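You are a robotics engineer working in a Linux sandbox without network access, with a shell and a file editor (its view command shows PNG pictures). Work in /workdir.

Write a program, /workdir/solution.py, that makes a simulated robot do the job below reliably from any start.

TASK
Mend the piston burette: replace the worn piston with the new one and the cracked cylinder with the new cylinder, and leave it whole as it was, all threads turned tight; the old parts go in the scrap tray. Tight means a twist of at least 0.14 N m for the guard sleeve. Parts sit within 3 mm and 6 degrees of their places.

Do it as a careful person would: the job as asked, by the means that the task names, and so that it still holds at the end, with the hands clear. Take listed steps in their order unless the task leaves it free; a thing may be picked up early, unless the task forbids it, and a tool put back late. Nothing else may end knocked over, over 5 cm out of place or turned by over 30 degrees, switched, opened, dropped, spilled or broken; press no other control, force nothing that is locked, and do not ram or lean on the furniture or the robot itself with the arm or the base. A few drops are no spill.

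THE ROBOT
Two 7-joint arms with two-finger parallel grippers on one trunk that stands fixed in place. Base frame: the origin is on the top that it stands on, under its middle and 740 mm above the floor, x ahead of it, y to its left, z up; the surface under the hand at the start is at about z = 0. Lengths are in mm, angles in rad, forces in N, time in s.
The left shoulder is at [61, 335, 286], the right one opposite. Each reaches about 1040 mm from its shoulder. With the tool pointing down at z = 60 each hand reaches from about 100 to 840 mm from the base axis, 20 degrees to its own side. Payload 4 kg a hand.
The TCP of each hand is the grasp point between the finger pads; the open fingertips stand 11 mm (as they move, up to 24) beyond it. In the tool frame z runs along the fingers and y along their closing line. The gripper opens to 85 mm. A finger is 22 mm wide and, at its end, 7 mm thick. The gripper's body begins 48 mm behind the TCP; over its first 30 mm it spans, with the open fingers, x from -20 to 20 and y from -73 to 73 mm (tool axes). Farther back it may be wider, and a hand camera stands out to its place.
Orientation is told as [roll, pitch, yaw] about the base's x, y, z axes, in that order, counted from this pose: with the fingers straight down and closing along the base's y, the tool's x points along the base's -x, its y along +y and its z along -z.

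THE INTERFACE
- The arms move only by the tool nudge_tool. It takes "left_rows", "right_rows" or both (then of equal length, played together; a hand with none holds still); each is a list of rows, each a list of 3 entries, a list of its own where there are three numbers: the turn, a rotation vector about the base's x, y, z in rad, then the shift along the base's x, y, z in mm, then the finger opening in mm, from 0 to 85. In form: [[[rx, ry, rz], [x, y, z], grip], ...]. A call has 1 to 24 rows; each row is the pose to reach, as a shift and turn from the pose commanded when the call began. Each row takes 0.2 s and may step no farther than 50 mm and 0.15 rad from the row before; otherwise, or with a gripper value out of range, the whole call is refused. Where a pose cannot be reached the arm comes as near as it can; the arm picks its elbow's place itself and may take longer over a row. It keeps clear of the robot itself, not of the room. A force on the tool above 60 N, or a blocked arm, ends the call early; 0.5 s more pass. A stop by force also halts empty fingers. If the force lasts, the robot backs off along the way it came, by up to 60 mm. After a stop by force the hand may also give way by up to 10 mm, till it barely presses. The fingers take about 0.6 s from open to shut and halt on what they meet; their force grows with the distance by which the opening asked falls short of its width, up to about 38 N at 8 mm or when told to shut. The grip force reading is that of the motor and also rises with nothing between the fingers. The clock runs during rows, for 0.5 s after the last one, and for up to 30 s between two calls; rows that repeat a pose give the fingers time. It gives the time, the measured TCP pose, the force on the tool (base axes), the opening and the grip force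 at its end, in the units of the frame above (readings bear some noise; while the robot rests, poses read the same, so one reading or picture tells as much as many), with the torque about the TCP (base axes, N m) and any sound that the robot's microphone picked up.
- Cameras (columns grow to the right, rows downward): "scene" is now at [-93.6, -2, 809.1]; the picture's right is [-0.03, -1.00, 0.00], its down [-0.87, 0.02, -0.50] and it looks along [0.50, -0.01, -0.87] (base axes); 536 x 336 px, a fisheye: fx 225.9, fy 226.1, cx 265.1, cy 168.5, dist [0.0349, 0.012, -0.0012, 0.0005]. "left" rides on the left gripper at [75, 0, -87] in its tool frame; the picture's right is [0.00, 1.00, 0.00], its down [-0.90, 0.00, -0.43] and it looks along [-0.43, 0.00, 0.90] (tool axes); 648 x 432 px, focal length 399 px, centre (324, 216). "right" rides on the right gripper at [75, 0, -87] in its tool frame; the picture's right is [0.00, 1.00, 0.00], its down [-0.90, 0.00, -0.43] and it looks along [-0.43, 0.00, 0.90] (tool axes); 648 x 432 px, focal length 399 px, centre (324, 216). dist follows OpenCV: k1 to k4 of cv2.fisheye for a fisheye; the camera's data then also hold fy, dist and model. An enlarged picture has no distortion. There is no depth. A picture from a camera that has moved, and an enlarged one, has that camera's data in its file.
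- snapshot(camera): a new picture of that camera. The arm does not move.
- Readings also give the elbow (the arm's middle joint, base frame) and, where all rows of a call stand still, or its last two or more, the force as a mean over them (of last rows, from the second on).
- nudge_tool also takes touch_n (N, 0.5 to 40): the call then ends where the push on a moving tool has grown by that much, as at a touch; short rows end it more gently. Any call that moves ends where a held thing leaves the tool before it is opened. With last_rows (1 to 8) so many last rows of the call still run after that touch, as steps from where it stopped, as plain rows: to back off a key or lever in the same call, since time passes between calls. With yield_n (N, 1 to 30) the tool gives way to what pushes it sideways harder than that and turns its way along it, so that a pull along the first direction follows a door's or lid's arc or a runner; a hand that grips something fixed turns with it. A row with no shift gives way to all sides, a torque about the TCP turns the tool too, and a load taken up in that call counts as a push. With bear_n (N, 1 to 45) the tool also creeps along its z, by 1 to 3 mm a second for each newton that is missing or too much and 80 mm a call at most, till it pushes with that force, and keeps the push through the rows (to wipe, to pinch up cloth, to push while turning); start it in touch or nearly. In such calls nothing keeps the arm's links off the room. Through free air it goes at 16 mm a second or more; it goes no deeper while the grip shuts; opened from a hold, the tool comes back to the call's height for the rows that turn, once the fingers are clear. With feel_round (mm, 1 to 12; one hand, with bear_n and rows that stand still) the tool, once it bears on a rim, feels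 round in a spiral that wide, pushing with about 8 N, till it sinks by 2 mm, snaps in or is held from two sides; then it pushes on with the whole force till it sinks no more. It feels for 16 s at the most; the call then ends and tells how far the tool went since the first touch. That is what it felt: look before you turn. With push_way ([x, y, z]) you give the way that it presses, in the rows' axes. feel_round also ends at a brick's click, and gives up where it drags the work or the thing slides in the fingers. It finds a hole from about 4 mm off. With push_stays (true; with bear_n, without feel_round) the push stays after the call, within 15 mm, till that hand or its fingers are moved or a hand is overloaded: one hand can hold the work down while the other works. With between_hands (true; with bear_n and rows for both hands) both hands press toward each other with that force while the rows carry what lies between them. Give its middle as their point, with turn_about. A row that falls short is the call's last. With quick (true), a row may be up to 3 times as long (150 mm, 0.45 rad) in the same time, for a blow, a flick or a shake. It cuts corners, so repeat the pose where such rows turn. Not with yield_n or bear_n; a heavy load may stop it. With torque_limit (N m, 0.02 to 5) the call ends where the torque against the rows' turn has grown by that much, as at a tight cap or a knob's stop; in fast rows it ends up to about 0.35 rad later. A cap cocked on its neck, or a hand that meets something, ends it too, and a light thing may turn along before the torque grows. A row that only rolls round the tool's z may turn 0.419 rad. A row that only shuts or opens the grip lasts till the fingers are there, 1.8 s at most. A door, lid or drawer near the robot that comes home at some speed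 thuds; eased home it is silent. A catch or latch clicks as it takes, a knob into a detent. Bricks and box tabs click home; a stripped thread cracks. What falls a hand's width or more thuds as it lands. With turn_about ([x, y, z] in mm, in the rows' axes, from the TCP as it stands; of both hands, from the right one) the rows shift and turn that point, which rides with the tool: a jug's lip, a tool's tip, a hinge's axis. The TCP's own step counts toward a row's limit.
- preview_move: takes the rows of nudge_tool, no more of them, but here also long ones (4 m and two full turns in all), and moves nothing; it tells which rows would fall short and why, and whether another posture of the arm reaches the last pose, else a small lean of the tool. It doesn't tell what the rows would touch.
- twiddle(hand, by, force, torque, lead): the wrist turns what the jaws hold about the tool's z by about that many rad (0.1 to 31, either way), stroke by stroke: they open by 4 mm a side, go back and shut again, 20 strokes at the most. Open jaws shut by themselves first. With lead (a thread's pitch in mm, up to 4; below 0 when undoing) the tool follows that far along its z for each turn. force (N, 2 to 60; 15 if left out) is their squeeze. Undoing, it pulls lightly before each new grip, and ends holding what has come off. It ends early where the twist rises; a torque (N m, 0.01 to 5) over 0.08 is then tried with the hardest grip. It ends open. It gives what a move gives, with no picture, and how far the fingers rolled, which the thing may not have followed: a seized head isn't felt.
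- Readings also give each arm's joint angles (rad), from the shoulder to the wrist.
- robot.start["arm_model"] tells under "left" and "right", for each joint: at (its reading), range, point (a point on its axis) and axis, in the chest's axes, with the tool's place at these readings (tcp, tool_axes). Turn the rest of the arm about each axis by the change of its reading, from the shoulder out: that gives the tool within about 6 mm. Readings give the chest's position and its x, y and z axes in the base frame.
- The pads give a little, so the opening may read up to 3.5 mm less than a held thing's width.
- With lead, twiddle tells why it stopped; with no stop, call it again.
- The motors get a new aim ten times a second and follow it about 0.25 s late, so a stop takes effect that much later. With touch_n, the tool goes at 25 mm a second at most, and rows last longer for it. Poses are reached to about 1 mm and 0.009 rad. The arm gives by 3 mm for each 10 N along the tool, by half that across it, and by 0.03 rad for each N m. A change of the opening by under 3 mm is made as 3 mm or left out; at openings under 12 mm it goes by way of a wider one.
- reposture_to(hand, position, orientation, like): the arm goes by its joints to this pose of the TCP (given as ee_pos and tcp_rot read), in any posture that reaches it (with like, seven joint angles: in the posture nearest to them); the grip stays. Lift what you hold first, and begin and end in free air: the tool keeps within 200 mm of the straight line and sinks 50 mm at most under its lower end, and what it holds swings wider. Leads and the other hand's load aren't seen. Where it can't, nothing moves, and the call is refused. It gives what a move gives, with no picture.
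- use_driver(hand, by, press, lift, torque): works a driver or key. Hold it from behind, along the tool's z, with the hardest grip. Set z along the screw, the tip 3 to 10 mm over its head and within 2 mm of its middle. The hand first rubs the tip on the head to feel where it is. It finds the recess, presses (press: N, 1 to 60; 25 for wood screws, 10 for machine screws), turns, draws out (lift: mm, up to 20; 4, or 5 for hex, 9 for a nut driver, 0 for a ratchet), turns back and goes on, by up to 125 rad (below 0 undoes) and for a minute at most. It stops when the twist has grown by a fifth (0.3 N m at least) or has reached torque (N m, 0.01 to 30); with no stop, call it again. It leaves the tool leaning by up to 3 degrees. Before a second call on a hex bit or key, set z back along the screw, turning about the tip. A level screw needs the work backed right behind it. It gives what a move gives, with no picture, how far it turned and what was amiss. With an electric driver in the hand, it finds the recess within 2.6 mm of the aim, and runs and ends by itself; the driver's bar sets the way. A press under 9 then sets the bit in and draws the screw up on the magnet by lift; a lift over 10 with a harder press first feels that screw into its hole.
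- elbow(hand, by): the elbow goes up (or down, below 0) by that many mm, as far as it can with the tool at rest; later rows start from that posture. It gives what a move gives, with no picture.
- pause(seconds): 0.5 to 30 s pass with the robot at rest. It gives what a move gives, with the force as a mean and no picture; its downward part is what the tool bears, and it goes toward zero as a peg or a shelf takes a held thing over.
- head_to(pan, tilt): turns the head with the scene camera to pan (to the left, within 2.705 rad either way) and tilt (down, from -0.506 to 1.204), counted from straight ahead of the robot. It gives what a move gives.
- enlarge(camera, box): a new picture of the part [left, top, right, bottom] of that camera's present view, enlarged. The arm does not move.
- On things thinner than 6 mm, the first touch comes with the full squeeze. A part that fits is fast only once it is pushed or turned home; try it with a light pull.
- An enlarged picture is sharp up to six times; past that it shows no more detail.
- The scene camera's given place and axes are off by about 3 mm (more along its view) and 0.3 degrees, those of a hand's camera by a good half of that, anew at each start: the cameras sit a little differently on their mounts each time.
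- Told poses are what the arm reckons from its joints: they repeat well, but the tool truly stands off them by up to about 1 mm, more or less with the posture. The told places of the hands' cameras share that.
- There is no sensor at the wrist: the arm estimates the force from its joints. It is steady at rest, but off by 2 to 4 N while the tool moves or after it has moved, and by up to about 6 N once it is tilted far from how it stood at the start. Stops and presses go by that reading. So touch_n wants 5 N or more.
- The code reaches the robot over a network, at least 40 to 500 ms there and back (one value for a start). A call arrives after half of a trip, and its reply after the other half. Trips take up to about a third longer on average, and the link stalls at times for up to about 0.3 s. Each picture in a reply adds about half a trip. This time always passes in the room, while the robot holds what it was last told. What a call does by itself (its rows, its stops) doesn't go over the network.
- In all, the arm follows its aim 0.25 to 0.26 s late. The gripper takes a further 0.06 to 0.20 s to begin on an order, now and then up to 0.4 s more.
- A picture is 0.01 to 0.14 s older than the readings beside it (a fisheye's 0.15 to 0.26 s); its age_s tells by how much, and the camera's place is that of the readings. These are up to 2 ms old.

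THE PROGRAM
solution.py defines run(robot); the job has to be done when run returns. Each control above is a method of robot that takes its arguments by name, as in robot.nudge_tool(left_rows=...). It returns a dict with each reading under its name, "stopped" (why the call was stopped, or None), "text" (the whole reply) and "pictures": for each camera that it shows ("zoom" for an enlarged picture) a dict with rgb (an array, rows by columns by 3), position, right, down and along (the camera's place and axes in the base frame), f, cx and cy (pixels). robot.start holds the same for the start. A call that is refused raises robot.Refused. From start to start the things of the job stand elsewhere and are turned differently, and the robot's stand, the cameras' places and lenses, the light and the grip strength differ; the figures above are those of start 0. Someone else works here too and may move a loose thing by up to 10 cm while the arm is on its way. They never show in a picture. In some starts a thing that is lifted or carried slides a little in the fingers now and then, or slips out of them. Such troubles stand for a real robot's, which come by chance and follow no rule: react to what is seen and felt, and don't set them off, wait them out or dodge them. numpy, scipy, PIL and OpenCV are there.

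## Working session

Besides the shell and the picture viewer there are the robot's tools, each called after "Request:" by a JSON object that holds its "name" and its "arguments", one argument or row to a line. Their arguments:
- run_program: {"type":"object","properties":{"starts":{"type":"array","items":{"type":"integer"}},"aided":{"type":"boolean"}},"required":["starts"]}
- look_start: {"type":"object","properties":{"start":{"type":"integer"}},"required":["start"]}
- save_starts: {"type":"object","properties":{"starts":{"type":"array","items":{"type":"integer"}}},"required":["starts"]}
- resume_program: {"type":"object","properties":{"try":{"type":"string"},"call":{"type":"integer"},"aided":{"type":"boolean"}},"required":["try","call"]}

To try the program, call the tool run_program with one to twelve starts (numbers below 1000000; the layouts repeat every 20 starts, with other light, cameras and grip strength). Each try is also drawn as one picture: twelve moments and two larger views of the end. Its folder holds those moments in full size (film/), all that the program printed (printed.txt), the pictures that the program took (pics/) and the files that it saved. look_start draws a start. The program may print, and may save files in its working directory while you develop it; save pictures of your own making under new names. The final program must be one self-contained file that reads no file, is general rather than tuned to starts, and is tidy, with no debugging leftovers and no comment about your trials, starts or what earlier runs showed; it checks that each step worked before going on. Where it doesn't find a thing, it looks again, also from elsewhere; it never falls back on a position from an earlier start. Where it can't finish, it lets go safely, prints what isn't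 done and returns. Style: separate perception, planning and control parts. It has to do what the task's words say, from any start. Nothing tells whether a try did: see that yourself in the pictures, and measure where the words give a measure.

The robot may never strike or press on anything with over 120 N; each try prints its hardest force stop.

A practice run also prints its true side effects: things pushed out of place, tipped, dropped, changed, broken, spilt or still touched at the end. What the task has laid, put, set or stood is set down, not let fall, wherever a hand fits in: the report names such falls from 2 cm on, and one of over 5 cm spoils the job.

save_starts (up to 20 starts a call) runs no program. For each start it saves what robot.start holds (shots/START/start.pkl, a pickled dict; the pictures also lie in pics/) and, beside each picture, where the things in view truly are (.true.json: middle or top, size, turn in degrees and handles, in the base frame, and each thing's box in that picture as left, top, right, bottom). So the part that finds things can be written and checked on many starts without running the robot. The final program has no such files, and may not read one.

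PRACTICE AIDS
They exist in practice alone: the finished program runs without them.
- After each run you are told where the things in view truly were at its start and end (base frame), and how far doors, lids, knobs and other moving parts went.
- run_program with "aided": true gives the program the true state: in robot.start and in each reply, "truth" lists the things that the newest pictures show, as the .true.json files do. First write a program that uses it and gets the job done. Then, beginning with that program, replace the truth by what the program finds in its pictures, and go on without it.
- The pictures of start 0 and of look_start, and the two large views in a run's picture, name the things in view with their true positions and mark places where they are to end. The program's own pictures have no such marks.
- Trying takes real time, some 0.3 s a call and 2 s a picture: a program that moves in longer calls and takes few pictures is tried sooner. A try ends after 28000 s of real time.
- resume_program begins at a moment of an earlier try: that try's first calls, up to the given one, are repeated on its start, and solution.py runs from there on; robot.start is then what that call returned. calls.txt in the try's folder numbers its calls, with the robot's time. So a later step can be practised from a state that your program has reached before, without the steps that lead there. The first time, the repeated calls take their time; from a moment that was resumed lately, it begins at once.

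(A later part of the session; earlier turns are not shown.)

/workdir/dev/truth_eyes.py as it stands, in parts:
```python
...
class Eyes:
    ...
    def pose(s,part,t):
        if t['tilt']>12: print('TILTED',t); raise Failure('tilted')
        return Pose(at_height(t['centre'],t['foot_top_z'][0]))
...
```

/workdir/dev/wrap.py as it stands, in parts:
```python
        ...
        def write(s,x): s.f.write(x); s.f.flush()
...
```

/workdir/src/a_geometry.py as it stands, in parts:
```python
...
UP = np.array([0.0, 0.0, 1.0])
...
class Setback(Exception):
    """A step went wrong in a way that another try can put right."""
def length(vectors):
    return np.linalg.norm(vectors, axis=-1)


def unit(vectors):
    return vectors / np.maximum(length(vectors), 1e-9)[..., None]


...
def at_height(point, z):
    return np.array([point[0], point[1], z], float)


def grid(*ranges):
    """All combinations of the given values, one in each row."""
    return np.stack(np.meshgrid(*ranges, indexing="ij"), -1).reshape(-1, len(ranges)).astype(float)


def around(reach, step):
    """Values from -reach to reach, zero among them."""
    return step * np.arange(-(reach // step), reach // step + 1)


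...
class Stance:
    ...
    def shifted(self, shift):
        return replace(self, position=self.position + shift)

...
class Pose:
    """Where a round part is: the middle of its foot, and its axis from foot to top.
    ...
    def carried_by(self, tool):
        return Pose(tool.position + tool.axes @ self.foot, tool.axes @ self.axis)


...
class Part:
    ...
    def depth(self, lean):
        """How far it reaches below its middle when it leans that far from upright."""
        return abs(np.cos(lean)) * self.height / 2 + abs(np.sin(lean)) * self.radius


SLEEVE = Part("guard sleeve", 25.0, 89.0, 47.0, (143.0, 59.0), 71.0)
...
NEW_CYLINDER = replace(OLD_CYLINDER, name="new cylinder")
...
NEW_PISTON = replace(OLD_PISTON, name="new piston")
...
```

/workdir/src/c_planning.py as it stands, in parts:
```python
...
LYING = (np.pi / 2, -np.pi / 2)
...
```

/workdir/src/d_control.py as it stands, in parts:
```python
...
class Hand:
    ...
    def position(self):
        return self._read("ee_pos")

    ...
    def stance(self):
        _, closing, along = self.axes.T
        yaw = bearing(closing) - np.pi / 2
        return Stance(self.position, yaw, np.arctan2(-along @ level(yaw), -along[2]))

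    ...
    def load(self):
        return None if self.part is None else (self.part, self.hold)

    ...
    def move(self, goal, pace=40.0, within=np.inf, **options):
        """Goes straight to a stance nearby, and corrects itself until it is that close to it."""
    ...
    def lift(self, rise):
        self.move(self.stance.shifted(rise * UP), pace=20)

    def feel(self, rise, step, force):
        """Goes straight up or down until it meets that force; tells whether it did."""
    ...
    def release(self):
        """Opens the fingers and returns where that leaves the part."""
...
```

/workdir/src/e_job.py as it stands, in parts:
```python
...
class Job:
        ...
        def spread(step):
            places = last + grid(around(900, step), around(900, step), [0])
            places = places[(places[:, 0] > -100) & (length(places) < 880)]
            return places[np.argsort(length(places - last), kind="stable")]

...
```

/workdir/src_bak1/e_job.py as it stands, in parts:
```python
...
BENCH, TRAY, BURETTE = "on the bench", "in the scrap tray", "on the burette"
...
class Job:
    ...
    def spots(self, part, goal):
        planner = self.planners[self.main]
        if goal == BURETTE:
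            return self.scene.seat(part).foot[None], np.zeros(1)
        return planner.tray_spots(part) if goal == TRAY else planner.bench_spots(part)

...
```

```bash
cd /workdir; cat src/e_job.py; cat dev/probe.py; cat dev/build.sh
```

```text
# ======================================================================================
# The job
# ======================================================================================

TRIES = 10
PROBES = np.vstack([np.zeros((2, 3)), 1.3 * level(np.arange(6) * np.pi / 3), 2.5 * level(np.arange(8) * np.pi / 4)])
LOOSE_FIT = {SLEEVE: THREAD_PITCH * THREAD_TURNS, NEW_CYLINDER: 8.0}
SEATED = 3.0
TIGHT = 0.28


class Job:
    """Takes the burette apart and builds it up again, checking every step."""

    def __init__(self, robot):
        self.body = Body(robot)
        self.hands = [Hand(self.body, side) for side in ("left", "right")]
        chest = np.array(robot.start["chest position"])
        self.arms = {hand: Linkage(robot.start["arm_model"][hand.side], chest) for hand in self.hands}
        self.eyes = Eyes(robot, self.hands)
        self.scene, self.planners, self.main, self.busy = None, {}, None, None
        self.last_places, self.handled, self.screwed_on = {}, set(), True
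        self.steps = [
            ("find the burette", self.survey),
            ("find the new piston", lambda: self.search(NEW_PISTON)),
            ("find the new cylinder", lambda: self.search(NEW_CYLINDER)),
            ("take off the guard sleeve", lambda: self.bring(SLEEVE, BENCH)),
            ("take off the valve head", lambda: self.bring(HEAD, BENCH)),
            ("scrap the cracked cylinder", lambda: self.bring(OLD_CYLINDER, TRAY)),
            ("scrap the worn piston", lambda: self.bring(OLD_PISTON, TRAY)),
            ("fit the new piston", lambda: self.bring(NEW_PISTON, BURETTE)),
            ("fit the new cylinder", lambda: self.bring(NEW_CYLINDER, BURETTE)),
            ("put the valve head back", lambda: self.bring(HEAD, BURETTE)),
            ("screw the guard sleeve on tight", lambda: self.bring(SLEEVE, BURETTE)),
            ("take the hands away", self.rest),
        ]

    # ---------------------------------------------------------------- getting about

    def travel(self, hand, goals, drops=None):
        """Takes a hand to the first of these stances that it can get to, and from which it can go on
        down by its drop. Returns the number of that stance, or None."""
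        if self.busy not in (None, hand):
            self.rest()
        for number, goal in enumerate(goals):
            for path in self.planners[hand].routes(hand.stance, goal, hand.opening, hand.load):
                end = path[-1]
                whole = path if drops is None else joined([path, leg(end, end.shifted(-drops[number] * UP))])
                if hand.can_follow(whole):
                    self.busy = hand
                    hand.follow(path)
                    return number
        return None

    def rest(self):
        """Takes the working hand up and away, with its elbow out of the head camera's view."""
        if self.busy is None:
            return
        hand, arm = self.busy, self.arms[self.busy]
        if self.travel(hand, [arm.rest]) is None:
            raise Setback(f"the {hand.side} hand has no clear way out")
        if length(hand.elbow - arm.resting_elbow) > 60:
            hand.reposture(arm.rest, arm.REST_JOINTS)
        self.busy = None

    # ---------------------------------------------------------------- looking

    def survey(self):
        for hand in self.hands:
            hand.lift(max(400 - hand.position[2], 0))
            hand.reposture(self.arms[hand].rest, Linkage.REST_JOINTS)
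        posts = TRUNK + [post for arm in self.arms.values() for post in arm.column]
        scene = self.scene = Scene(*self.eyes.furniture(), posts)
        for hand, other in (self.hands, self.hands[::-1]):
            self.planners[hand] = Planner(scene, self.arms[hand], self.arms[other])
        self.hands.sort(key=lambda hand: -self.planners[hand].upright_reach(scene.burette.centre))
        self.main = self.hands[0]
        scene.parts = {part: scene.seat(part) for part in (SLEEVE, HEAD, OLD_CYLINDER, OLD_PISTON)}
        scene.shift(self.eyes.calibrate(self.main, self.circle_sleeve(), scene.seat(SLEEVE)))
        self.last_places = {part: scene.burette.centre for part in (NEW_PISTON, NEW_CYLINDER)}

    def circle_sleeve(self):
        """Views of the sleeve from all round, which tell its axis and how the camera sits."""
        hand, seat, views = self.main, self.scene.seat(SLEEVE), []
        for share, rise in ((1.0, 110), (0.7, 45), (0.3, 110), (0.0, 45), (0.5, 70), (0.9, 70), (0.1, 70)):
            over = Stance(seat.at(SLEEVE.pinch + PINCH_DEPTH + rise), 0.0)
            low, high = self.planners[hand].sweep(over, 85.0)
            yaws = (low + high) / 2 + (share - 0.5) * (high - low) * np.array([1.0, 0.85, 0.7])
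            if self.travel(hand, [replace(over, yaw=yaw) for yaw in yaws]) is not None:
                views += filter(None, [self.eyes.sleeve_view(hand, seat)])
            if len(views) == 4:
                return views
        raise Failure("the guard sleeve cannot be made out on the burette")

    def look(self, hand, part):
        """Makes sure that a part is about where it is thought to be, and returns its exact pose."""
        guess = self.scene.parts.pop(part)
        self.last_places[part] = at_height(part.middle(guess), 0)
        pose = self.eyes.sight(hand, part, guess, self.scene)
        if pose is None:
            raise Setback(f"the {part.name} is not where it was")
        self.scene.parts[part] = pose
        return pose

    def likely_places(self, part, axes):
        """Where to look for a part: where it last was, what the head camera hints at, then all over."""
        def spread(step):
            places = last + grid(around(900, step), around(900, step), [0])
            places = places[(places[:, 0] > -100) & (length(places) < 880)]
            return places[np.argsort(length(places - last), kind="stable")]

        last, doubtful = self.last_places[part], []
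        if part in self.handled or len(self.last_places) > 2:
            yield last
        for place in spread(2 * Eyes.TILE)[:12]:
            self.rest()
            score, pose = self.eyes.glimpse(part, place, axes, self.scene)
            if score > Eyes.FOUND:
                yield at_height(part.middle(pose), 0)
            elif score > Eyes.SEEN:
                doubtful.append((score, at_height(part.middle(pose), 0)))
        yield from (place for _, place in sorted(doubtful, key=lambda hint: -hint[0])[:3])
        yield from spread(150)[:40]

    def search(self, part):
        axes = attitudes(part) if part in self.handled else [UP]
        for place in self.likely_places(part, axes):
            pose = self.inspect(part, place, axes)
            if pose is not None:
                self.scene.parts[part] = pose
                return
        raise Failure(f"the {part.name} is nowhere to be seen")

    def inspect(self, part, place, axes):
        """Looks for a part round a place, with whichever hand can get a view of it."""
        place = at_height(place, self.scene.ground(place))
        for hand in self.hands:
            hand.opening = 85.0 if hand.position[2] > 180 else hand.opening
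            if self.travel(hand, self.planners[hand].views(place)[:9:3]) is None:
                continue
            pose = None
            if part in self.handled and length((place - self.scene.burette.centre)[:2]) < 15:
                pose = self.eyes.sight(hand, part, self.scene.seat(part), self.scene)
            return pose or self.eyes.spot(hand, part, place, axes, self.scene)
        return None

    def check_hold(self, hand):
        """Sees whether the held part has slid in the fingers."""
        hand.note_hold(self.eyes.grip(hand) or hand.hold)

    # ---------------------------------------------------------------- moving parts

    def has_arrived(self, part, goal):
        pose = self.scene.parts[part]
        if self.scene.on_burette(pose):
            return goal == BURETTE and pose.foot[2] < part.seat + SEATED
        if goal == TRAY:
            return self.scene.in_tray(part.middle(pose))
        return goal == BENCH and pose.lean < 0.3 and pose.foot[2] < TRAY_FLOOR + 2

    def bring(self, part, goal):
        for _ in range(TRIES):
            try:
                self.stand_down()
                if part not in self.scene.parts:
                    self.search(part)
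                if not self.has_arrived(part, goal):
                    self.put(*self.pick(part, goal))
                if self.has_arrived(part, goal):
                    return
            except Setback as setback:
                print(f"Trying again: {setback}.")
                self.note_loss(part)
        raise Failure(f"the {part.name} could not be brought to rest {goal}")

    def note_loss(self, part):
        if self.busy is not None and self.busy.dropped_at is not None:
            self.last_places[part], self.busy.dropped_at = at_height(self.busy.dropped_at, 0), None

    def stand_down(self):
        """After a setback: stands on the bench what is still held, and takes the fingers clear."""
        hand = self.busy
        if hand is not None and hand.part is not None:
            over_burette = length((hand.position - self.scene.burette.centre)[:2]) < 30
            hand.lift(max((hand.part.mouths[0] if over_burette else 20) + HOVER - hand.bottom, 0))
            self.check_hold(hand)
            self.put(hand, replace(self.planners[self.main].bench_spots(hand.part), leans=(0.0,) + LYING))
        elif hand is not None and hand.is_down:
            hand.lift(45)
            hand.is_down = False

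    def pick(self, part, goal):
        """Takes a part up. Returns the hand that holds it, and the spots that it is bound for."""
        for spots in self.planners[self.main].stops(part, goal):
            for hand in self.hands[:1 if spots.region == BURETTE else 2]:
                planner = self.planners[hand]
                for pose, grasps in planner.ways_to_take(part, self.scene.parts[part], spots):
                    rise, hand.opening = planner.rise(part, pose), part.opening
                    number = self.travel(hand, [grasp.shifted(rise * UP) for grasp in grasps], len(grasps) * [rise])
                    if number is not None:
                        self.scene.parts[part] = pose
                        self.take(hand, part, grasps[number], rise)
                        return hand, spots
        raise Failure(f"no hand can get at the {part.name}")

    def take(self, hand, part, grasp, rise):
        """From above a part: looks, closes in, grips it and lifts it."""
        planned = self.scene.parts[part]
        pose = self.look(hand, part)
        mounted = self.scene.on_burette(pose)
        if mounted:
            pose = Pose(at_height(self.scene.burette.centre, planned.foot[2]))
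        elif length(part.middle(pose) - part.middle(planned)) > 8 or pose.axis @ planned.axis < 0.98:
            raise Setback(f"the {part.name} is not quite where it was")
        yaw = grasp.yaw + (0 if pose.standing else wrap(bearing(pose.axis) - bearing(planned.axis)))
        grasp = pinching(part, pose, yaw, grasp.tilt, self.scene.ground(part.middle(pose)))
        hand.move(grasp.shifted(rise * UP))
        self.handled.add(part)
        hand.is_down = True
        hand.move(grasp, pace=10, within=0.8, touch_n=15)
        if part == SLEEVE and self.screwed_on:
            self.unscrew(hand)
        else:
            hand.grip(part, pose)
        del self.scene.parts[part]
        if mounted and hand.feel(14, 2.0, 40):
            hand.feel(30, 2.0, 40)
        hand.move(grasp.shifted(rise * UP) if part != SLEEVE else replace(grasp.shifted(rise * UP), yaw=hand.stance.yaw), pace=20)
        hand.is_down = False
        self.check_hold(hand)

    def put(self, hand, spots):
        """Carries the held part to one of the spots, sets it down there, and looks how it rests."""
        part = hand.part
        for stance, lean, rise in self.planners[hand].settings(part, hand.hold, spots):
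            if self.travel(hand, [stance.shifted(rise * UP)], [rise]) is not None:
                break
        else:
            raise Setback(f"there is no way to put the {part.name} {spots.region}")
        place = part.middle(hand.hold.carried_by(stance)) - part.depth(lean) * UP
        hand.is_down = True
        if spots.region == BURETTE:
            self.fit(hand, part, stance.yaw)
        else:
            self.set_down(hand, part, place, stance.yaw, lean)
        hand.lift(self.planners[hand].rise(part, Pose(np.zeros(3), self.scene.parts[part].axis)))
        hand.is_down = False
        self.look(hand, part)

    def aim(self, hand, place, yaw, lean, within):
        """Brings the held part to where it would rest on that place."""
        self.check_hold(hand)
        hand.move(setting(hand.part, hand.hold, place, yaw, lean), pace=10, within=within, touch_n=15)

    def lower(self, hand, height):
        """Lowers the held part until it rests; tells whether that is at the given height."""
        for _ in range(3):
            if hand.bottom > height + 14:
                hand.feel(height + 8 - hand.bottom, 4.0, 14)
            hand.feel(min(height - hand.bottom, 0) - 7, 1.2, 8)
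            if hand.bottom < height + 2:
                return True
        return False

    def set_down(self, hand, part, place, yaw, lean):
        self.aim(hand, place + 8 * UP, yaw, lean, within=2.0)
        if not self.lower(hand, place[2]) and hand.bottom > place[2] + 7:
            raise Setback(f"something is in the way of the {part.name}")
        middle = part.middle(hand.release())
        axis = (hand.hold.carried_by(hand).axis * ([0, 0, 1] if lean not in LYING else [1, 1, 0]))
        self.scene.parts[part] = Pose(at_height(middle, place[2] + part.depth(lean)) - part.height / 2 * unit(axis), unit(axis))

    def fit(self, hand, part, yaw):
        """Threads the held part onto the burette, feeling for the way in, and takes it home."""
        for mouth in part.mouths:
            for probe in PROBES:
                self.aim(hand, at_height(self.scene.burette.centre, mouth + 4) + probe, yaw, 0.0, within=0.6)
                hand.feel(-10, 1.0, 7)
                if hand.bottom < mouth - 3.5:
                    break
                hand.lift(6)
            else:
                raise Setback(f"the {part.name} does not go on")
        height = part.seat + LOOSE_FIT.get(part, 0.0)
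        if not self.lower(hand, height) or part == NEW_CYLINDER:
            hand.press(15)
        if hand.bottom > height + 3:
            raise Setback(f"the {part.name} does not go home")
        self.scene.parts[part] = Pose(at_height(self.scene.burette.centre, height))
        hand.release()
        if part == NEW_CYLINDER:
            self.press_home(hand, part, yaw)
        if part == SLEEVE:
            self.tighten(hand)

    def press_home(self, hand, part, yaw):
        """Presses on the cylinder's rim with the fingertips, harder and harder, until it is home."""
        opening = 2 * part.radius - 9.5
        home = Stance(self.scene.seat(part).at(part.height + fingertip(opening)), yaw)
        hand.move(home.shifted(20 * UP), pace=15)
        hand.set_fingers(opening)
        hand.move(home.shifted(13 * UP), within=0.6)
        for force in (30, 40, 45, 45):
            hand.feel(-16, 1.5, 8)
            hand.press(force)
            if hand.position[2] < home.position[2] + 1:
                break
        self.scene.parts[part] = Pose(self.scene.seat(part).at(hand.position[2] - home.position[2]))
        hand.lift(8)
        hand.set_fingers(part.opening)

    # ---------------------------------------------------------------- the thread

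    def regrip(self, hand, pose, yaw):
        """Winds the open hand back to that yaw and takes the sleeve anew."""
        if hand.part is not None:
            hand.release()
        start = hand.stance
        outward = bearing(start.position - self.arms[hand].shoulder) + np.pi
        goal = Stance(pose.at(SLEEVE.pinch + PINCH_DEPTH), yaw)
        hand.follow(leg(replace(start, yaw=outward + wrap(start.yaw - outward)), goal, 10))
        hand.move(goal, within=0.6)
        hand.grip(SLEEVE, pose)

    def thread_sweep(self, hand):
        over = Stance(self.scene.seat(SLEEVE).at(SLEEVE.pinch + PINCH_DEPTH), 0.0)
        return self.planners[hand].sweep(over, SLEEVE.opening)

    def unscrew(self, hand):
        """Turns the sleeve until a light pull lifts it off; it stays in the hand."""
        seat, (low, high), turns = self.scene.seat(SLEEVE), self.thread_sweep(hand), 0.0
        while turns < 2 * THREAD_TURNS:
            self.regrip(hand, Pose(seat.at(THREAD_PITCH * min(turns, THREAD_TURNS))), low)
            turns += hand.screw(min(high - low, max(2 * np.pi * (THREAD_TURNS - turns) + 0.6, 2.0))) / (2 * np.pi)
            if turns > THREAD_TURNS and not hand.feel(10, 1.0, 9):
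                self.screwed_on = False
                return
        raise Failure("the guard sleeve does not come off")

    def tighten(self, hand):
        """Runs the sleeve down, then turns it in small steps until it bears enough twist."""
        seat, (low, high) = self.scene.seat(SLEEVE), self.thread_sweep(hand)
        left, room, self.screwed_on = 2 * np.pi * THREAD_TURNS, 0.0, True
        while left > -4 * np.pi:
            if room < 0.1 or room < left + 0.8 < high - low:
                self.regrip(hand, Pose(seat.at(THREAD_PITCH * max(left, 0) / (2 * np.pi))), high)
                room = high - low
            went = hand.screw(-np.clip(left - 0.3, 0.05, room), torque_limit=0.8)
            left, room = left + went, room + went
            if left < 0.4 and hand.twist > TIGHT + 0.25:
                wound = hand.twist
                pose = hand.release()
                if wound - hand.twist > TIGHT:
                    self.scene.parts[SLEEVE] = seat
                    return
                hand.grip(SLEEVE, pose)
        hand.release()
        raise Setback("the guard sleeve does not get tight")

    def withdraw(self):
        """Leaves the bench in a safe state, as far as that can be done."""
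        for step in (self.stand_down, self.stand_down, self.rest):
            try:
                step()
            except (Failure, Setback) as trouble:
                print(f"While withdrawing: {trouble}.")


def run(robot):
    job = Job(robot)
    for number, (_, step) in enumerate(job.steps):
        try:
            step()
        except (Failure, Setback) as trouble:
            print(f"Stopped: {trouble}. Not done: {'; '.join(name for name, _ in job.steps[number:])}.")
            job.withdraw()
            return
    print("The burette is mended.")

# ---- development-only: logs what perception finds, next to the truth when there is one
def _wrap_eyes():
    def tr(s,part):
        t=[t for t in (s.robot.latest or []) if t['name']==part.name]
        return t[0] if t else None
    def err(s,part,pose):
        t=tr(s,part)
        if pose is None: return f"NONE truth {t and t['centre']}"
        return f"{part.middle(pose).round(1)} {pose.axis.round(2)}"+(f" err {(part.middle(pose)-t['centre']).round(1)} tilt {t['tilt']}" if t else '')
    last={}
    for n in ('on_ground','on_burette','near'):
        def mk(n,f):
            def g(self,*a,**k):
                r=f(self,*a,**k); last['s']=round(float(r[0]),2); return r
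            return g
        setattr(Finder,n,mk(n,getattr(Finder,n)))
    def deco(n,f):
        def g(s,*a,**k):
            part=a[0] if n=='glimpse' else a[0].part if n=='grip' else a[1]
            s.robot.tag=dict(kind=n,part=part.name,side=None if n=='glimpse' else a[0].side,mount=None if n=='glimpse' else s.lenses[a[0]].mount.copy(),
                 guess=(lambda p:(p.foot,p.axis))(a[0].hold.carried_by(a[0]) if n=='grip' else a[2] if n=='sight' else Pose(a[1] if n=='glimpse' else a[2])))
            r=f(s,*a,**k)
            pose=r[1] if n=='glimpse' else (r and r.carried_by(a[0])) if n=='grip' else r
            extra=f" moved {(r.foot-a[0].hold.foot).round(1)} {(r.axis-a[0].hold.axis).round(2)}" if n=='grip' and r else ''
            print(f"  EYE {n} {part.name} {last.get('s')} {err(s,part,pose)}{extra}")
            return r
        return g
    for n in ('glimpse','sight','spot','grip'): setattr(Eyes,n,deco(n,getattr(Eyes,n)))
    cal=Eyes.calibrate
    def c(s,hand,views,seat):
        m=s.lenses[hand].mount.copy(); r=cal(s,hand,views,seat); t=tr(s,SLEEVE); d=s.lenses[hand].mount-m
        print('  EYE calibrate',hand.side,'delta',d.round(1),'shift',r.round(1),'axis',(seat.foot+r).round(1),t and t['centre'],'res',[(f+ax@d-seat.foot-r).round(1).tolist() for f,e,ax in views])
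        return r
    Eyes.calibrate=c
np.set_printoptions(suppress=True)
_wrap_eyes()
#!/bin/bash
cd /workdir
case $1 in
 truth) (cat src/a_geometry.py; python3 -c "import json;print('LAYOUTS=',json.load(open('dev/layouts.json')))"; cat dev/truth_eyes.py src/c_planning.py src/d_control.py src/e_job.py dev/log.py dev/wrap.py) > solution.py;;
 dev) cat src/a_geometry.py src/b_perception.py src/c_planning.py src/d_control.py src/e_job.py dev/log.py dev/wrap.py $2 > solution.py;;
 final) cat src/a_geometry.py src/b_perception.py src/c_planning.py src/d_control.py src/e_job.py > solution.py;;
esac
python3 -m py_compile solution.py && wc -l solution.py
```

```bash
cd /workdir; cat dev/log.py dev/wrap.py dev/end.py dev/lg.sh; cat dev/plan4.py; ls runs | tail -15; cat dev/layouts.json | head -c 1500
```

```text
# ---- development-only wrapper: logs readings and saves pictures with the truth
import pickle as _pickle, time as _time
class _Spy:
    def __init__(s, robot, verbose=True):
        s._r=robot; s.start=robot.start; s.Refused=robot.Refused; s.n=0; s.verbose=verbose; s.truth={}; s.last=robot.start; s.tag=''
        s._note(robot.start)
    def _note(s,r):
        s.latest=r.get('truth')
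        for t in r.get('truth',[]) or []: s.truth[t['name']]=t
    def __getattr__(s,name):
        fn=getattr(s._r,name)
        def call(**kw):
            s.n+=1
            r=fn(**kw); s._note(r)
            if name in('snapshot','enlarge'):
                p=list(r['pictures'].values())[0]
                meta={k:v for k,v in p.items() if k!='rgb'}
                ok,png=cv2.imencode('.png',np.ascontiguousarray(p['rgb'][...,::-1]))
                _pickle.dump(dict(cam=meta,png=png,kw=kw,truth=r.get('truth'),known=dict(s.truth),tag=s.tag,read={k:v for k,v in s.last.items() if k not in('pictures','text','truth','arm_model')}),open(f'shot{s.n:04d}.pkl','wb'))
                if s.verbose: print(f'  #{s.n} {name} {kw.get("camera")}')
            elif name=='preview_move':
                if s.verbose and 'every row' not in r['text']: print(f'  #{s.n} preview', r['text'][:200])
            else:
                s.last=r
                side=kw.get('hand') or ('left' if 'left_rows' in kw else 'right')
                extra=[l[:170] for l in r['text'].split('\n') if not l.startswith(('left_','right_','chest','head pan','clock','left joints','right joints'))]
                opts={k:v for k,v in kw.items() if not k.endswith('rows') and k!='hand'}
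                n=len(kw.get(side+'_rows',[]))
                if s.verbose: print(f"  #{s.n} {name[:5]} {side[0]}{n} {opts or ''} t{r['clock']} {r[side+'_ee_pos']} {r[side+'_tcp_rot']} F{r[side+'_force']} Mz{r[side+'_moment'][2]} w{r[side+'_gripper_width']} g{r[side+'_grip_force']} j7 {r[side+'_joint angles'][6]} el{[round(v) for v in r[side+'_elbow']]}", *extra)
            return r
        return call

_run=run
def run(robot):
    import time
    t=time.process_time(); spy=_Spy(robot,True)
    import sys, io
    class Tee:
        def __init__(s): s.f=open('log.txt','w'); s.o=sys.stdout
        def write(s,x): s.f.write(x); s.f.flush()
        def flush(s): pass
    tee=Tee(); sys.stdout=tee
    try: _run(spy)
    finally:
        sys.stdout=tee.o
        L=[l.rstrip() for l in open('log.txt') if not l.startswith('  ')or 'SLID' in l]
        print('\n'.join(l[:150] for l in L[-8:]), 'cpu %.0f'%(time.process_time()-t))
import sys,glob,re
for r in sorted(glob.glob(f'/workdir/runs/{sys.argv[1]}_*')):
    L=open(r+'/log.txt').read().split('\n')
    sc=[(float(m.group(2)),m.group(1)) for l in L for m in [re.match(r'  EYE ((?:sight|spot|grip) \D+) ([\d.-]+) ',l)] if m]
    errs=[(max(abs(float(x)) for x in m.group(2).split()),m.group(1)) for l in L for m in [re.match(r'  EYE ((?:sight|spot|grip) \D+) .* err \[(.*?)\]',l)] if m]
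    print(r[-7:],'low',sorted(sc)[:2],'err',sorted(errs)[-1:], 'press',[re.search(r'\] \[',l) and l.split('] [')[0].split(', ')[-1] for l in L if "'bear_n': 2," in l],'|',' / '.join(l[:70] for l in L if l[:1].isupper()))
#!/bin/bash
sed -e 's/stopped in row/STOP/; s/the force on the tool changed.*//; s/ el\[.*\]//; s/nudge //' $1/log.txt | grep -v "enlarge" | cut -c1-${2:-210}
from plan import *
from multiprocessing import Pool
from collections import Counter
def one(a):
    seed,mode=a; rng=np.random.default_rng(seed); n=seed%20; sc,P,sides=setup(n); k=rng.integers(0 if mode!='moved' else 4,8)
    for p,g in SEQ[:k]:
        if bring(sc,P,sides,p,g)[-1] in('FAIL','LOOP'): return (mode,n,'pre',p.name,None,None)
    part,goal=SEQ[k]; old=sc.parts.pop(part)
    for _ in range(200):
        d=level(rng.uniform(0,7))*(rng.uniform(40,100) if mode=='moved' else rng.uniform(0,150)); c=at_height(old.foot+d,0)
        ax=UP if mode=='moved' else -UP if mode=='inv' else level(rng.uniform(0,7))
        pose=Pose(c+part.depth(0 if mode!='lying' else np.pi/2)*UP-ax*part.height/2,ax)
        sp=part_spheres(part,pose)
        if sc.ground(c)==0 and (sc.distance(sp[:,:3])-sp[:,3]).min()>(10 if mode=='moved' else 2): break
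    if mode=='inv' and part not in (NEW_PISTON,OLD_PISTON,SLEEVE): return None
    sc.parts[part]=pose; t=time.time(); log=bring(sc,P,sides,part,goal)
    return (mode,n,log[-1] if log[-1] in('FAIL','LOOP') else 'ok',part.name,c[:2].round().tolist(),log,round(np.degrees(bearing(ax))),round(float(sc.distance(c+10*UP,[part]))),round(time.time()-t))
if __name__=='__main__':
    jobs=[(s,m) for m in sys.argv[2:] for s in range(int(sys.argv[1]))]
    with Pool(2) as Q: R=[r for r in Q.map(one,jobs,2) if r]
    print(Counter((r[0],r[2]) for r in R)); print(Counter(len(r[5]) for r in R if r[2]=='ok'), 'max t',max(r[-1] for r in R if r[2]!='pre'))
    for r in R:
        if r[2]!='ok': print(r)
024_start37
024_start38
025_start37
026_start24
027_start37
028_start24
029_start40
030_start41
030_start43
030_start44
030_start50
030_start53
030_start55
030_start57
030_start59
{"0": {"new piston": {"p": [307.0, -88.0, 13.0], "yaw": -18.0}, "new cylinder": {"p": [246.0, 267.0, 35.0], "yaw": 38.0}, "guard sleeve": {"p": [208.0, 0.0, 92.0], "yaw": -90.0}, "burette leaflet": {"p": [455.0, -45.0, 133.0], "yaw": -90.0}, "scrap tray": {"p": [218.0, -250.0, 14.0], "yaw": -90.0}, "valve head": {"p": [208.0, 0.0, 125.0], "yaw": -90.0}}, "1": {"new cylinder": {"p": [282.0, 216.0, 35.0], "yaw": -93.0}, "guard sleeve": {"p": [308.0, 0.0, 92.0], "yaw": -90.0}, "burette leaflet": {"p": [570.0, 53.0, 133.0], "yaw": -87.0}, "scrap tray": {"p": [318.0, -250.0, 14.0], "yaw": -90.0}, "new piston": {"p": [181.0, 200.0, 13.0], "yaw": -121.0}, "valve head": {"p": [308.0, 0.0, 125.0], "yaw": -90.0}}, "2": {"new cylinder": {"p": [208.0, 219.0, 35.0], "yaw": -1.0}, "guard sleeve": {"p": [158.0, 50.0, 92.0], "yaw": -90.0}, "burette leaflet": {"p": [465.0, -87.0, 133.0], "yaw": -71.0}, "scrap tray": {"p": [168.0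, -200.0, 14.0], "yaw": -90.0}, "new piston": {"p": [118.0, 211.0, 13.0], "yaw": -4.0}, "valve head": {"p": [158.0, 50.0, 125.0], "yaw": -90.0}}, "3": {"new piston": {"p": [191.0, 291.0, 13.0], "yaw": -46.0}, "new cylinder": {"p": [17.0, 160.0, 35.0], "yaw": -56.0}, "guard sleeve": {"p": [208.0, 100.0, 92.0], "yaw": -90.0}, "burette leaflet": {"p": [424.0, -15.0, 133.0], "yaw": -96.0}, "scrap tray": {"p": [218.0, -150.0, 14.0], "yaw": -90.0}, "valve head": {"p": [208.0, 100.0, 125.0], "yaw": -90.0}}, "4": {"new piston": {"p": [243.0, 28.0, 13.0], "yaw": -145.0}, "new c
```

```bash
cd /workdir; grep -l "left the fingers" runs/*/log.txt; for f in $(grep -l "left the fingers" runs/*/log.txt); do echo $f; grep -n -B3 "left the fingers" $f | cut -c1-260 | head -12; done; cat dev/plan.py
```

```text
runs/024_start37/log.txt
runs/030_start44/log.txt
runs/024_start37/log.txt
206-Trying again: the valve head does not go home.
207-  #224 nudge r2  t384.8 [208.3, 149.8, 160.2] [0.005, -0.001, -1.92] F[-0.2, 0.6, -1.0] Mz0.12 w27.7 g33.9 j7 0.063 el[105, -97, 634]
208-  #226 nudge r13  t387.9 [267.4, 290.7, 144.7] [0.005, -0.001, -1.92] F[-0.7, 0.8, 0.4] Mz0.24 w18.5 g0.1 j7 0.054 el[151, 7, 521] heard: thud stopped in row 11 (right hand): the held thing left the tool; the commanded pose is now the measured one
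209:Stopped: the valve head has left the fingers. Not done: put the valve head back; put the guard sleeve back; turn the guard sleeve tight; take the hands away.
runs/030_start44/log.txt
75-  EYE grip guard sleeve 0.88 [550.  -42.2 201.6] [-0. -0.  1.] err [-0.  -0.2 -0.4] tilt 0 moved [-0.3  0.  -0. ] [ 0. -0.  0.]
76-  #78 nudge r19  t187.4 [562.3, -155.4, 242.2] [-0.002, 0.005, -1.939] F[-0.9, 0.0, -1.9] Mz-0.31 w48.8 g36.2 j7 0.668 el[303, -318, 629]
77-  #79 nudge r18  t189.1 [567.8, -202.0, 241.6] [-0.002, 0.009, -2.658] F[-0.2, -1.1, -0.3] Mz-0.15 w42.0 g0.0 j7 0.117 el[287, -318, 640] heard: thud, thud stopped in row 7 (right hand): the held thing left the tool; the commanded pose is now the measured o
78:Trying again: the guard sleeve has left the fingers.
import sys,pickle,json,time
sys.path.insert(0,'/workdir/dev')
for f in ('a_geometry','c_planning'): exec(open(f'/workdir/src/{f}.py').read())
L=json.load(open('/workdir/dev/layouts.json'))
st=pickle.load(open('/workdir/shots/0/start.pkl','rb'))
ARMS={s:Linkage(st['arm_model'][s],np.array(st['chest position'])) for s in ('left','right')}
def setup(n):
    T=L[str(n%20)]; pl=lambda k:Place(at_height(T.get(k,dict(p=[800,-32]))['p'],0),np.radians(T.get(k,dict(yaw=0))['yaw']))
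    sc=Scene(pl('guard sleeve'),pl('scrap tray'),pl('burette leaflet'),TRUNK+ARMS['left'].column+ARMS['right'].column)
    P={'left':Planner(sc,ARMS['left'],ARMS['right']),'right':Planner(sc,ARMS['right'],ARMS['left'])}
    sides=sorted(P,key=lambda s:-P[s].upright_reach(sc.burette.centre))
    sc.parts={p:sc.seat(p) for p in (SLEEVE,HEAD,OLD_CYLINDER,OLD_PISTON)}
    for p in (NEW_PISTON,NEW_CYLINDER): sc.parts[p]=Pose(at_height(T[p.name]['p'],0))
    return sc,P,sides
def bring(sc,P,sides,part,goal):
    log=[]
    for _ in range(4):
        found=None
        for spots in P[sides[0]].stops(part,goal):
            for s in sides[:1 if spots.region==BURETTE else 2]:
                for pose,grasps in P[s].ways_to_take(part,sc.parts[part],spots):
                    h=grasps[0].shifted(P[s].rise(part,pose)*UP)
                    if next(P[s].routes(ARMS[s].rest,h,part.opening),False): found=(spots,s,pose,grasps[0]); break
                if found: break
            if found: break
        if not found: return log+['FAIL']
        spots,s,pose,g=found; hold=pose.seen_from(g); del sc.parts[part]
        stance,lean,rise=next(P[s].settings(part,hold,spots))
        sc.parts[part]=hold.carried_by(stance); log.append(f"{s[0]}{np.degrees(g.tilt):.0f}")
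        if spots.region==goal and (lean==0 or goal==TRAY): return log
    return log+['LOOP']
SEQ=[(SLEEVE,BENCH),(HEAD,BENCH),(OLD_CYLINDER,TRAY),(OLD_PISTON,TRAY),(NEW_PISTON,BURETTE),(NEW_CYLINDER,BURETTE),(HEAD,BURETTE),(SLEEVE,BURETTE)]
if __name__=='__main__':
    for n in range(20):
        t=time.time(); sc,P,sides=setup(n)
        v=[[len(P[s].views(sc.parts[p].foot)) for s in sides] for p in (NEW_PISTON,NEW_CYLINDER)]
        print(n,sides[0],v,*[','.join(bring(sc,P,sides,p,g)) for p,g in SEQ],f'{time.time()-t:.0f}s')
```

```bash
cd /workdir/dev; time python3 plan4.py 60 lying 2>&1 | cut -c1-330
```

```text
Counter({('lying', 'ok'): 33, ('lying', 'FAIL'): 16, ('lying', 'LOOP'): 11})
Counter({2: 16, 1: 9, 3: 5, 4: 3}) max t 9
('lying', 0, 'LOOP', 'valve head', [246.0, -114.0], ['l0', 'l0', 'l0', 'l0', 'LOOP'], 7, 40, 3)
('lying', 1, 'FAIL', 'worn piston', [229.0, 23.0], ['FAIL'], 11, 24, 0)
('lying', 2, 'FAIL', 'valve head', [316.0, -34.0], ['FAIL'], -96, 20, 0)
('lying', 3, 'FAIL', 'valve head', [78.0, 240.0], ['FAIL'], -127, 45, 0)
('lying', 5, 'LOOP', 'new cylinder', [311.0, 157.0], ['r0', 'r0', 'r0', 'r0', 'LOOP'], 41, 48, 9)
('lying', 6, 'FAIL', 'worn piston', [285.0, 156.0], ['FAIL'], -90, 22, 0)
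('lying', 7, 'FAIL', 'guard sleeve', [306.0, -64.0], ['FAIL'], 102, 43, 0)
('lying', 9, 'FAIL', 'worn piston', [220.0, 132.0], ['FAIL'], -48, 22, 0)
('lying', 11, 'LOOP', 'valve head', [123.0, 119.0], ['r0', 'r0', 'r0', 'r0', 'LOOP'], 12, 30, 2)
('lying', 13, 'FAIL', 'guard sleeve', [156.0, 89.0], ['FAIL'], 164, 27, 0)
('lying', 14, 'LOOP', 'valve head', [122.0, 61.0], ['r15', 'l0', 'l0', 'l0', 'LOOP'], -15, 31, 2)
('lying', 15, 'FAIL', 'guard sleeve', [211.0, -148.0], ['FAIL'], 18, 54, 0)
('lying', 16, 'LOOP', 'new piston', [213.0, 102.0], ['l-15', 'l0', 'l0', 'l0', 'LOOP'], 140, 58, 3)
('lying', 0, 'LOOP', 'guard sleeve', [90.0, -122.0], ['l0', 'l0', 'l0', 'l0', 'LOOP'], -150, 86, 8)
('lying', 3, 'FAIL', 'guard sleeve', [213.0, 207.0], ['FAIL'], -171, 24, 0)
('lying', 4, 'FAIL', 'worn piston', [468.0, -16.0], ['FAIL'], -157, 14, 0)
('lying', 5, 'FAIL', 'new piston', [173.0, 191.0], ['FAIL'], 148, 24, 0)
('lying', 6, 'LOOP', 'valve head', [327.0, -10.0], ['r0', 'r0', 'r0', 'r0', 'LOOP'], -74, 81, 3)
('lying', 8, 'FAIL', 'new cylinder', [293.0, 325.0], ['FAIL'], 13, 31, 0)
('lying', 9, 'LOOP', 'guard sleeve', [80.0, 132.0], ['r0', 'r0', 'r0', 'r0', 'LOOP'], 158, 100, 6)
('lying', 11, 'LOOP', 'new piston', [364.0, 238.0], ['r0', 'r0', 'r0', 'r0', 'LOOP'], 21, 70, 2)
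('lying', 12, 'FAIL', 'guard sleeve', [61.0, 87.0], ['FAIL'], 130, 51, 0)
('lying', 17, 'FAIL', 'valve head', [307.0, 115.0], ['FAIL'], 98, 43, 0)
('lying', 0, 'FAIL', 'new piston', [327.0, -228.0], ['FAIL'], 24, 24, 0)
('lying', 3, 'LOOP', 'new piston', [194.0, 292.0], ['r0', 'r0', 'r0', 'r0', 'LOOP'], -23, 66, 3)
('lying', 6, 'LOOP', 'new piston', [149.0, 274.0], ['r15', 'r0', 'r0', 'r0', 'LOOP'], -111, 58, 6)
('lying', 13, 'FAIL', 'valve head', [150.0, 54.0], ['FAIL'], -47, 28, 0)
real	1m32.895s
user	2m54.236s
sys	0m2.742s
```

```bash
cd /workdir; python3 - <<'E'
import re
p='src/e_job.py'; s=open(p).read()
def rep(a,b):
    global s
    assert s.count(a)==1,(s.count(a),a)
    s=s.replace(a,b)
rep('''        self.last_places = {part: scene.burette.centre for part in (NEW_PISTON, NEW_CYLINDER)}
''','')
rep('''        def spread(step):
            places = last + grid(around(900, step), around(900, step), [0])
            places = places[(places[:, 0] > -100) & (length(places) < 880)]
            return places[np.argsort(length(places - last), kind="stable")]

        last, doubtful = self.last_places[part], []
        if part in self.handled or len(self.last_places) > 2:
            yield last
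''','''        def spread(step):
            places = last + grid(around(900, step), around(900, step), [0])
            places = places[(places[:, 0] > -40 - step / 2) & (length(places) < 880)]
            places[:, 0] = places[:, 0].clip(40)
            return places[np.argsort(length(places - last), kind="stable")]

        last, doubtful = self.last_places.get(part, self.scene.burette.centre), []
        if part in self.last_places:
            yield last
''')
rep('''        for force in (30, 40, 45, 45):''','''        for force in (35, 45, 45):''')
rep('''home.position[2] + 1:''','''home.position[2] + 1.5:''')
rep('''        part = hand.part
        for stance, lean, rise in''','''        part = hand.part
        if spots.region == BURETTE and abs(hand.hold.axis[0]) > 0.15:
            raise Setback(f"the {part.name} sits askew in the fingers")
        for stance, lean, rise in''')
rep('''        hand.move(grasp.shifted(rise * UP) if part != SLEEVE else replace(grasp.shifted(rise * UP), yaw=hand.stance.yaw), pace=20)
''','''        hand.move(replace(grasp.shifted(rise * UP), yaw=hand.stance.yaw), pace=20)
''')
rep('''        middle = part.middle(hand.release())
        axis = (hand.hold.carried_by(hand).axis * ([0, 0, 1] if lean not in LYING else [1, 1, 0]))
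        self.scene.parts[part] = Pose(at_height(middle, place[2] + part.depth(lean)) - part.height / 2 * unit(axis), unit(axis))
''','''        pose = hand.release()
        axis = unit(pose.axis * ([1, 1, 0] if lean in LYING else UP))
        middle = at_height(part.middle(pose), place[2] + part.depth(lean))
        self.scene.parts[part] = Pose(middle - part.height / 2 * axis, axis)
''')
rep('''    def withdraw(self):
        """Leaves the bench in a safe state, as far as that can be done."""
        for step in (self.stand_down, self.stand_down, self.rest):
''','''    # ---------------------------------------------------------------- giving up

    def let_go(self):
        """Lowers what is still held until it rests on something, and opens the fingers."""
        hand = self.busy
        if hand is not None and hand.part is not None:
            hand.feel(-hand.bottom - 5, 3.0, 8)
            hand.release()
            hand.lift(60)

    def withdraw(self):
        """Leaves the bench in a safe state, as far as that can be done."""
        for step in (self.stand_down, self.let_go, self.stand_down, self.rest):
''')
open(p,'w').write(s)
E
dev/build.sh final
```

```text
1610 solution.py
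```

Request:
{"name": "run_program", "arguments": {
  "starts": [41,42]
}}

```text
start 41: the program ran to its end; ended at 617 s after 323 calls; force stops 0; side effects: none; picture: runs/031_start41/film.png
truly, at the start (base frame, mm): new cylinder middle [282.0, 216.0, 35.0], turned -93.0 degrees; valve head middle [308.0, 0.0, 125.0], turned -90.0 degrees; guard sleeve middle [308.0, 0.0, 92.0], turned -90.0 degrees; scrap top [318.0, -250.0, 4.0], turned -90.0 degrees; scrap tray middle [318.0, -250.0, 14.0], turned -90.0 degrees; burette leaflet middle [570.0, 54.0, 133.0], turned -87.0 degrees
truly, at the end (base frame, mm): new cylinder middle [308.0, 0.0, 80.0], turned -132.0 degrees; valve head middle [308.0, 0.0, 125.0], turned -89.0 degrees; guard sleeve middle [308.0, 0.0, 92.0], turned 155.0 degrees; cracked cylinder middle [318.0, -224.0, 39.0], turned -100.0 degrees; scrap top [318.0, -250.0, 4.0], turned -90.0 degrees
The burette is mended.

start 42: the program ran to its end; ended at 568 s after 293 calls; force stops 0; side effects: none; picture: runs/031_start42/film.png
truly, at the start (base frame, mm): new cylinder middle [208.0, 219.0, 35.0], turned -1.0 degrees; guard sleeve middle [158.0, 50.0, 92.0], turned -90.0 degrees; scrap top [168.0, -200.0, 4.0], turned -90.0 degrees; burette leaflet middle [465.0, -87.0, 133.0], turned -71.0 degrees; scrap tray middle [168.0, -200.0, 14.0], turned -90.0 degrees
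truly, at the end (base frame, mm): valve head middle [158.0, 50.0, 125.0], turned -90.0 degrees; guard sleeve middle [158.0, 50.0, 92.0], turned 127.0 degrees; cracked cylinder middle [184.0, -165.0, 39.0], turned -100.0 degrees; scrap top [168.0, -200.0, 4.0], turned -90.0 degrees
The burette is mended.
```

View /workdir/runs/031_start41/film.png

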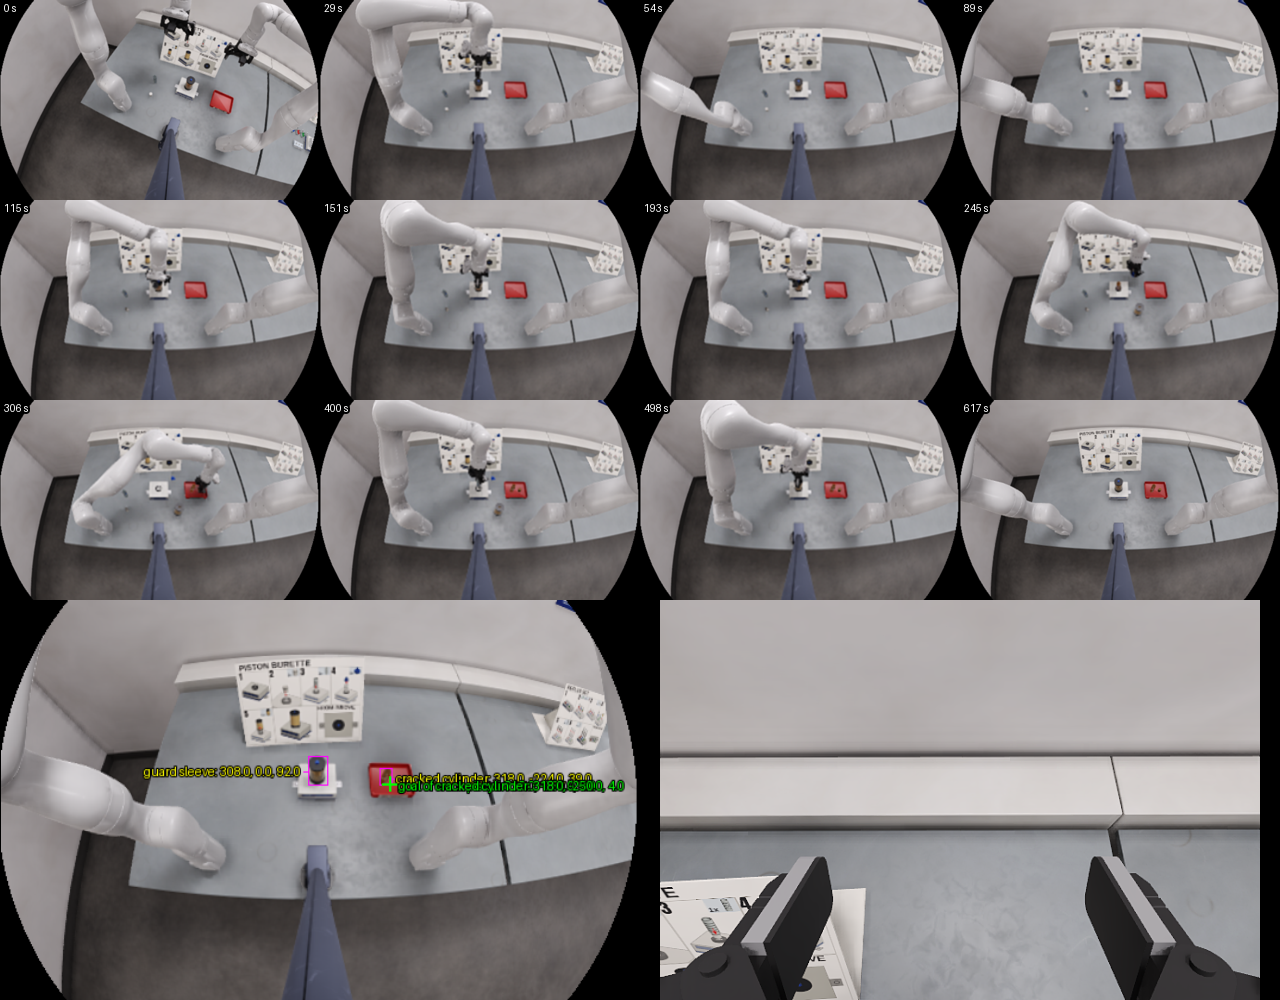

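```bash
cd /workdir; ls runs/031_start41 runs/030_start43 | head -30; python3 - <<'E'
import glob,pickle
for r in sorted(glob.glob('runs/030_*'))+sorted(glob.glob('runs/029_*')):
    f=sorted(glob.glob(r+'/shot*.pkl'))[-1]; d=pickle.load(open(f,'rb'))
    print(r,{k:(v.get('turn'),v.get('yaw'),v['centre']) for k,v in d['known'].items() if k in('valve head','new cylinder','new piston','guard sleeve')})
print(d['known']['valve head'])
E
```

```text
runs/030_start43:
calls.txt
film
film.png
log.txt
pics
printed.txt
shot0006.pkl
shot0007.pkl
shot0011.pkl
shot0014.pkl
shot0017.pkl
shot0020.pkl
shot0025.pkl
shot0028.pkl
shot0029.pkl
shot0032.pkl
shot0033.pkl
shot0034.pkl
shot0038.pkl
shot0039.pkl
shot0043.pkl
shot0046.pkl
shot0049.pkl
shot0050.pkl
shot0051.pkl
shot0052.pkl
shot0053.pkl
shot0054.pkl
shot0055.pkl
runs/030_start41 {'new cylinder': (None, -93.0, [282.0, 216.0, 35.0]), 'valve head': (None, -89.0, [408.0, -100.0, 18.0]), 'guard sleeve': (None, 125.0, [169.0, -119.0, 45.0]), 'new piston': (None, -51.0, [309.0, 0.0, 96.0])}
runs/030_start43 {'new cylinder': (None, 34.0, [208.0, 100.0, 80.0]), 'guard sleeve': (None, 150.0, [208.0, 100.0, 92.0]), 'new piston': (None, 26.0, [208.0, 100.0, 74.0]), 'valve head': (None, 27.0, [208.0, 100.0, 125.0])}
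runs/030_start44 {'new cylinder': (None, -57.0, [550.0, -42.0, 80.0]), 'valve head': (None, -1.0, [550.0, -42.0, 125.0]), 'guard sleeve': (None, -132.0, [550.0, -42.0, 92.0]), 'new piston': (None, -173.0, [550.0, -43.0, 74.0])}
runs/030_start50 {'new cylinder': (None, -118.0, [158.0, 150.0, 80.0]), 'guard sleeve': (None, 145.0, [158.0, 150.0, 92.0]), 'new piston': (None, -28.0, [158.0, 150.0, 74.0]), 'valve head': (None, -70.0, [158.0, 151.0, 125.0])}
runs/030_start53 {'new cylinder': (None, -174.0, [158.0, 200.0, 80.0]), 'guard sleeve': (None, -89.0, [158.0, 200.0, 92.0]), 'new piston': (None, -36.0, [158.0, 200.0, 74.0]), 'valve head': (None, -89.0, [158.0, 200.0, 125.0])}
runs/030_start55 {'new piston': (None, -157.0, [308.0, 0.0, 74.0]), 'new cylinder': (None, 135.0, [308.0, 0.0, 80.0]), 'valve head': (None, -91.0, [308.0, 1.0, 125.0]), 'guard sleeve': (None, 150.0, [308.0, 0.0, 92.0])}
runs/030_start57 {'new cylinder': (None, 68.0, [208.0, 150.0, 80.0]), 'guard sleeve': (None, 150.0, [208.0, 150.0, 92.0]), 'new piston': (None, -119.0, [208.0, 150.0, 74.0]), 'valve head': (None, -100.0, [208.0, 150.0, 125.0])}
runs/030_start59 {'new piston': (None, 0.0, [550.0, -42.0, 74.0]), 'new cylinder': (None, -7.0, [550.0, -42.0, 80.0]), 'valve head': (None, -1.0, [550.0, -42.0, 125.0]), 'guard sleeve': (None, -118.0, [550.0, -42.0, 92.0])}
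runs/029_start40 {'new piston': (None, -97.0, [208.0, 0.0, 74.0]), 'new cylinder': (None, 38.0, [208.0, 0.0, 80.0]), 'guard sleeve': (None, 149.0, [208.0, 0.0, 92.0]), 'valve head': (None, -90.0, [208.0, 0.0, 125.0])}
{'name': 'valve head', 'centre': [208.0, 0.0, 125.0], 'size': [28.0, 28.0, 36.0], 'yaw': -90.0, 'tilt': 0, 'foot_top_z': [107.0, 143.0]}
```

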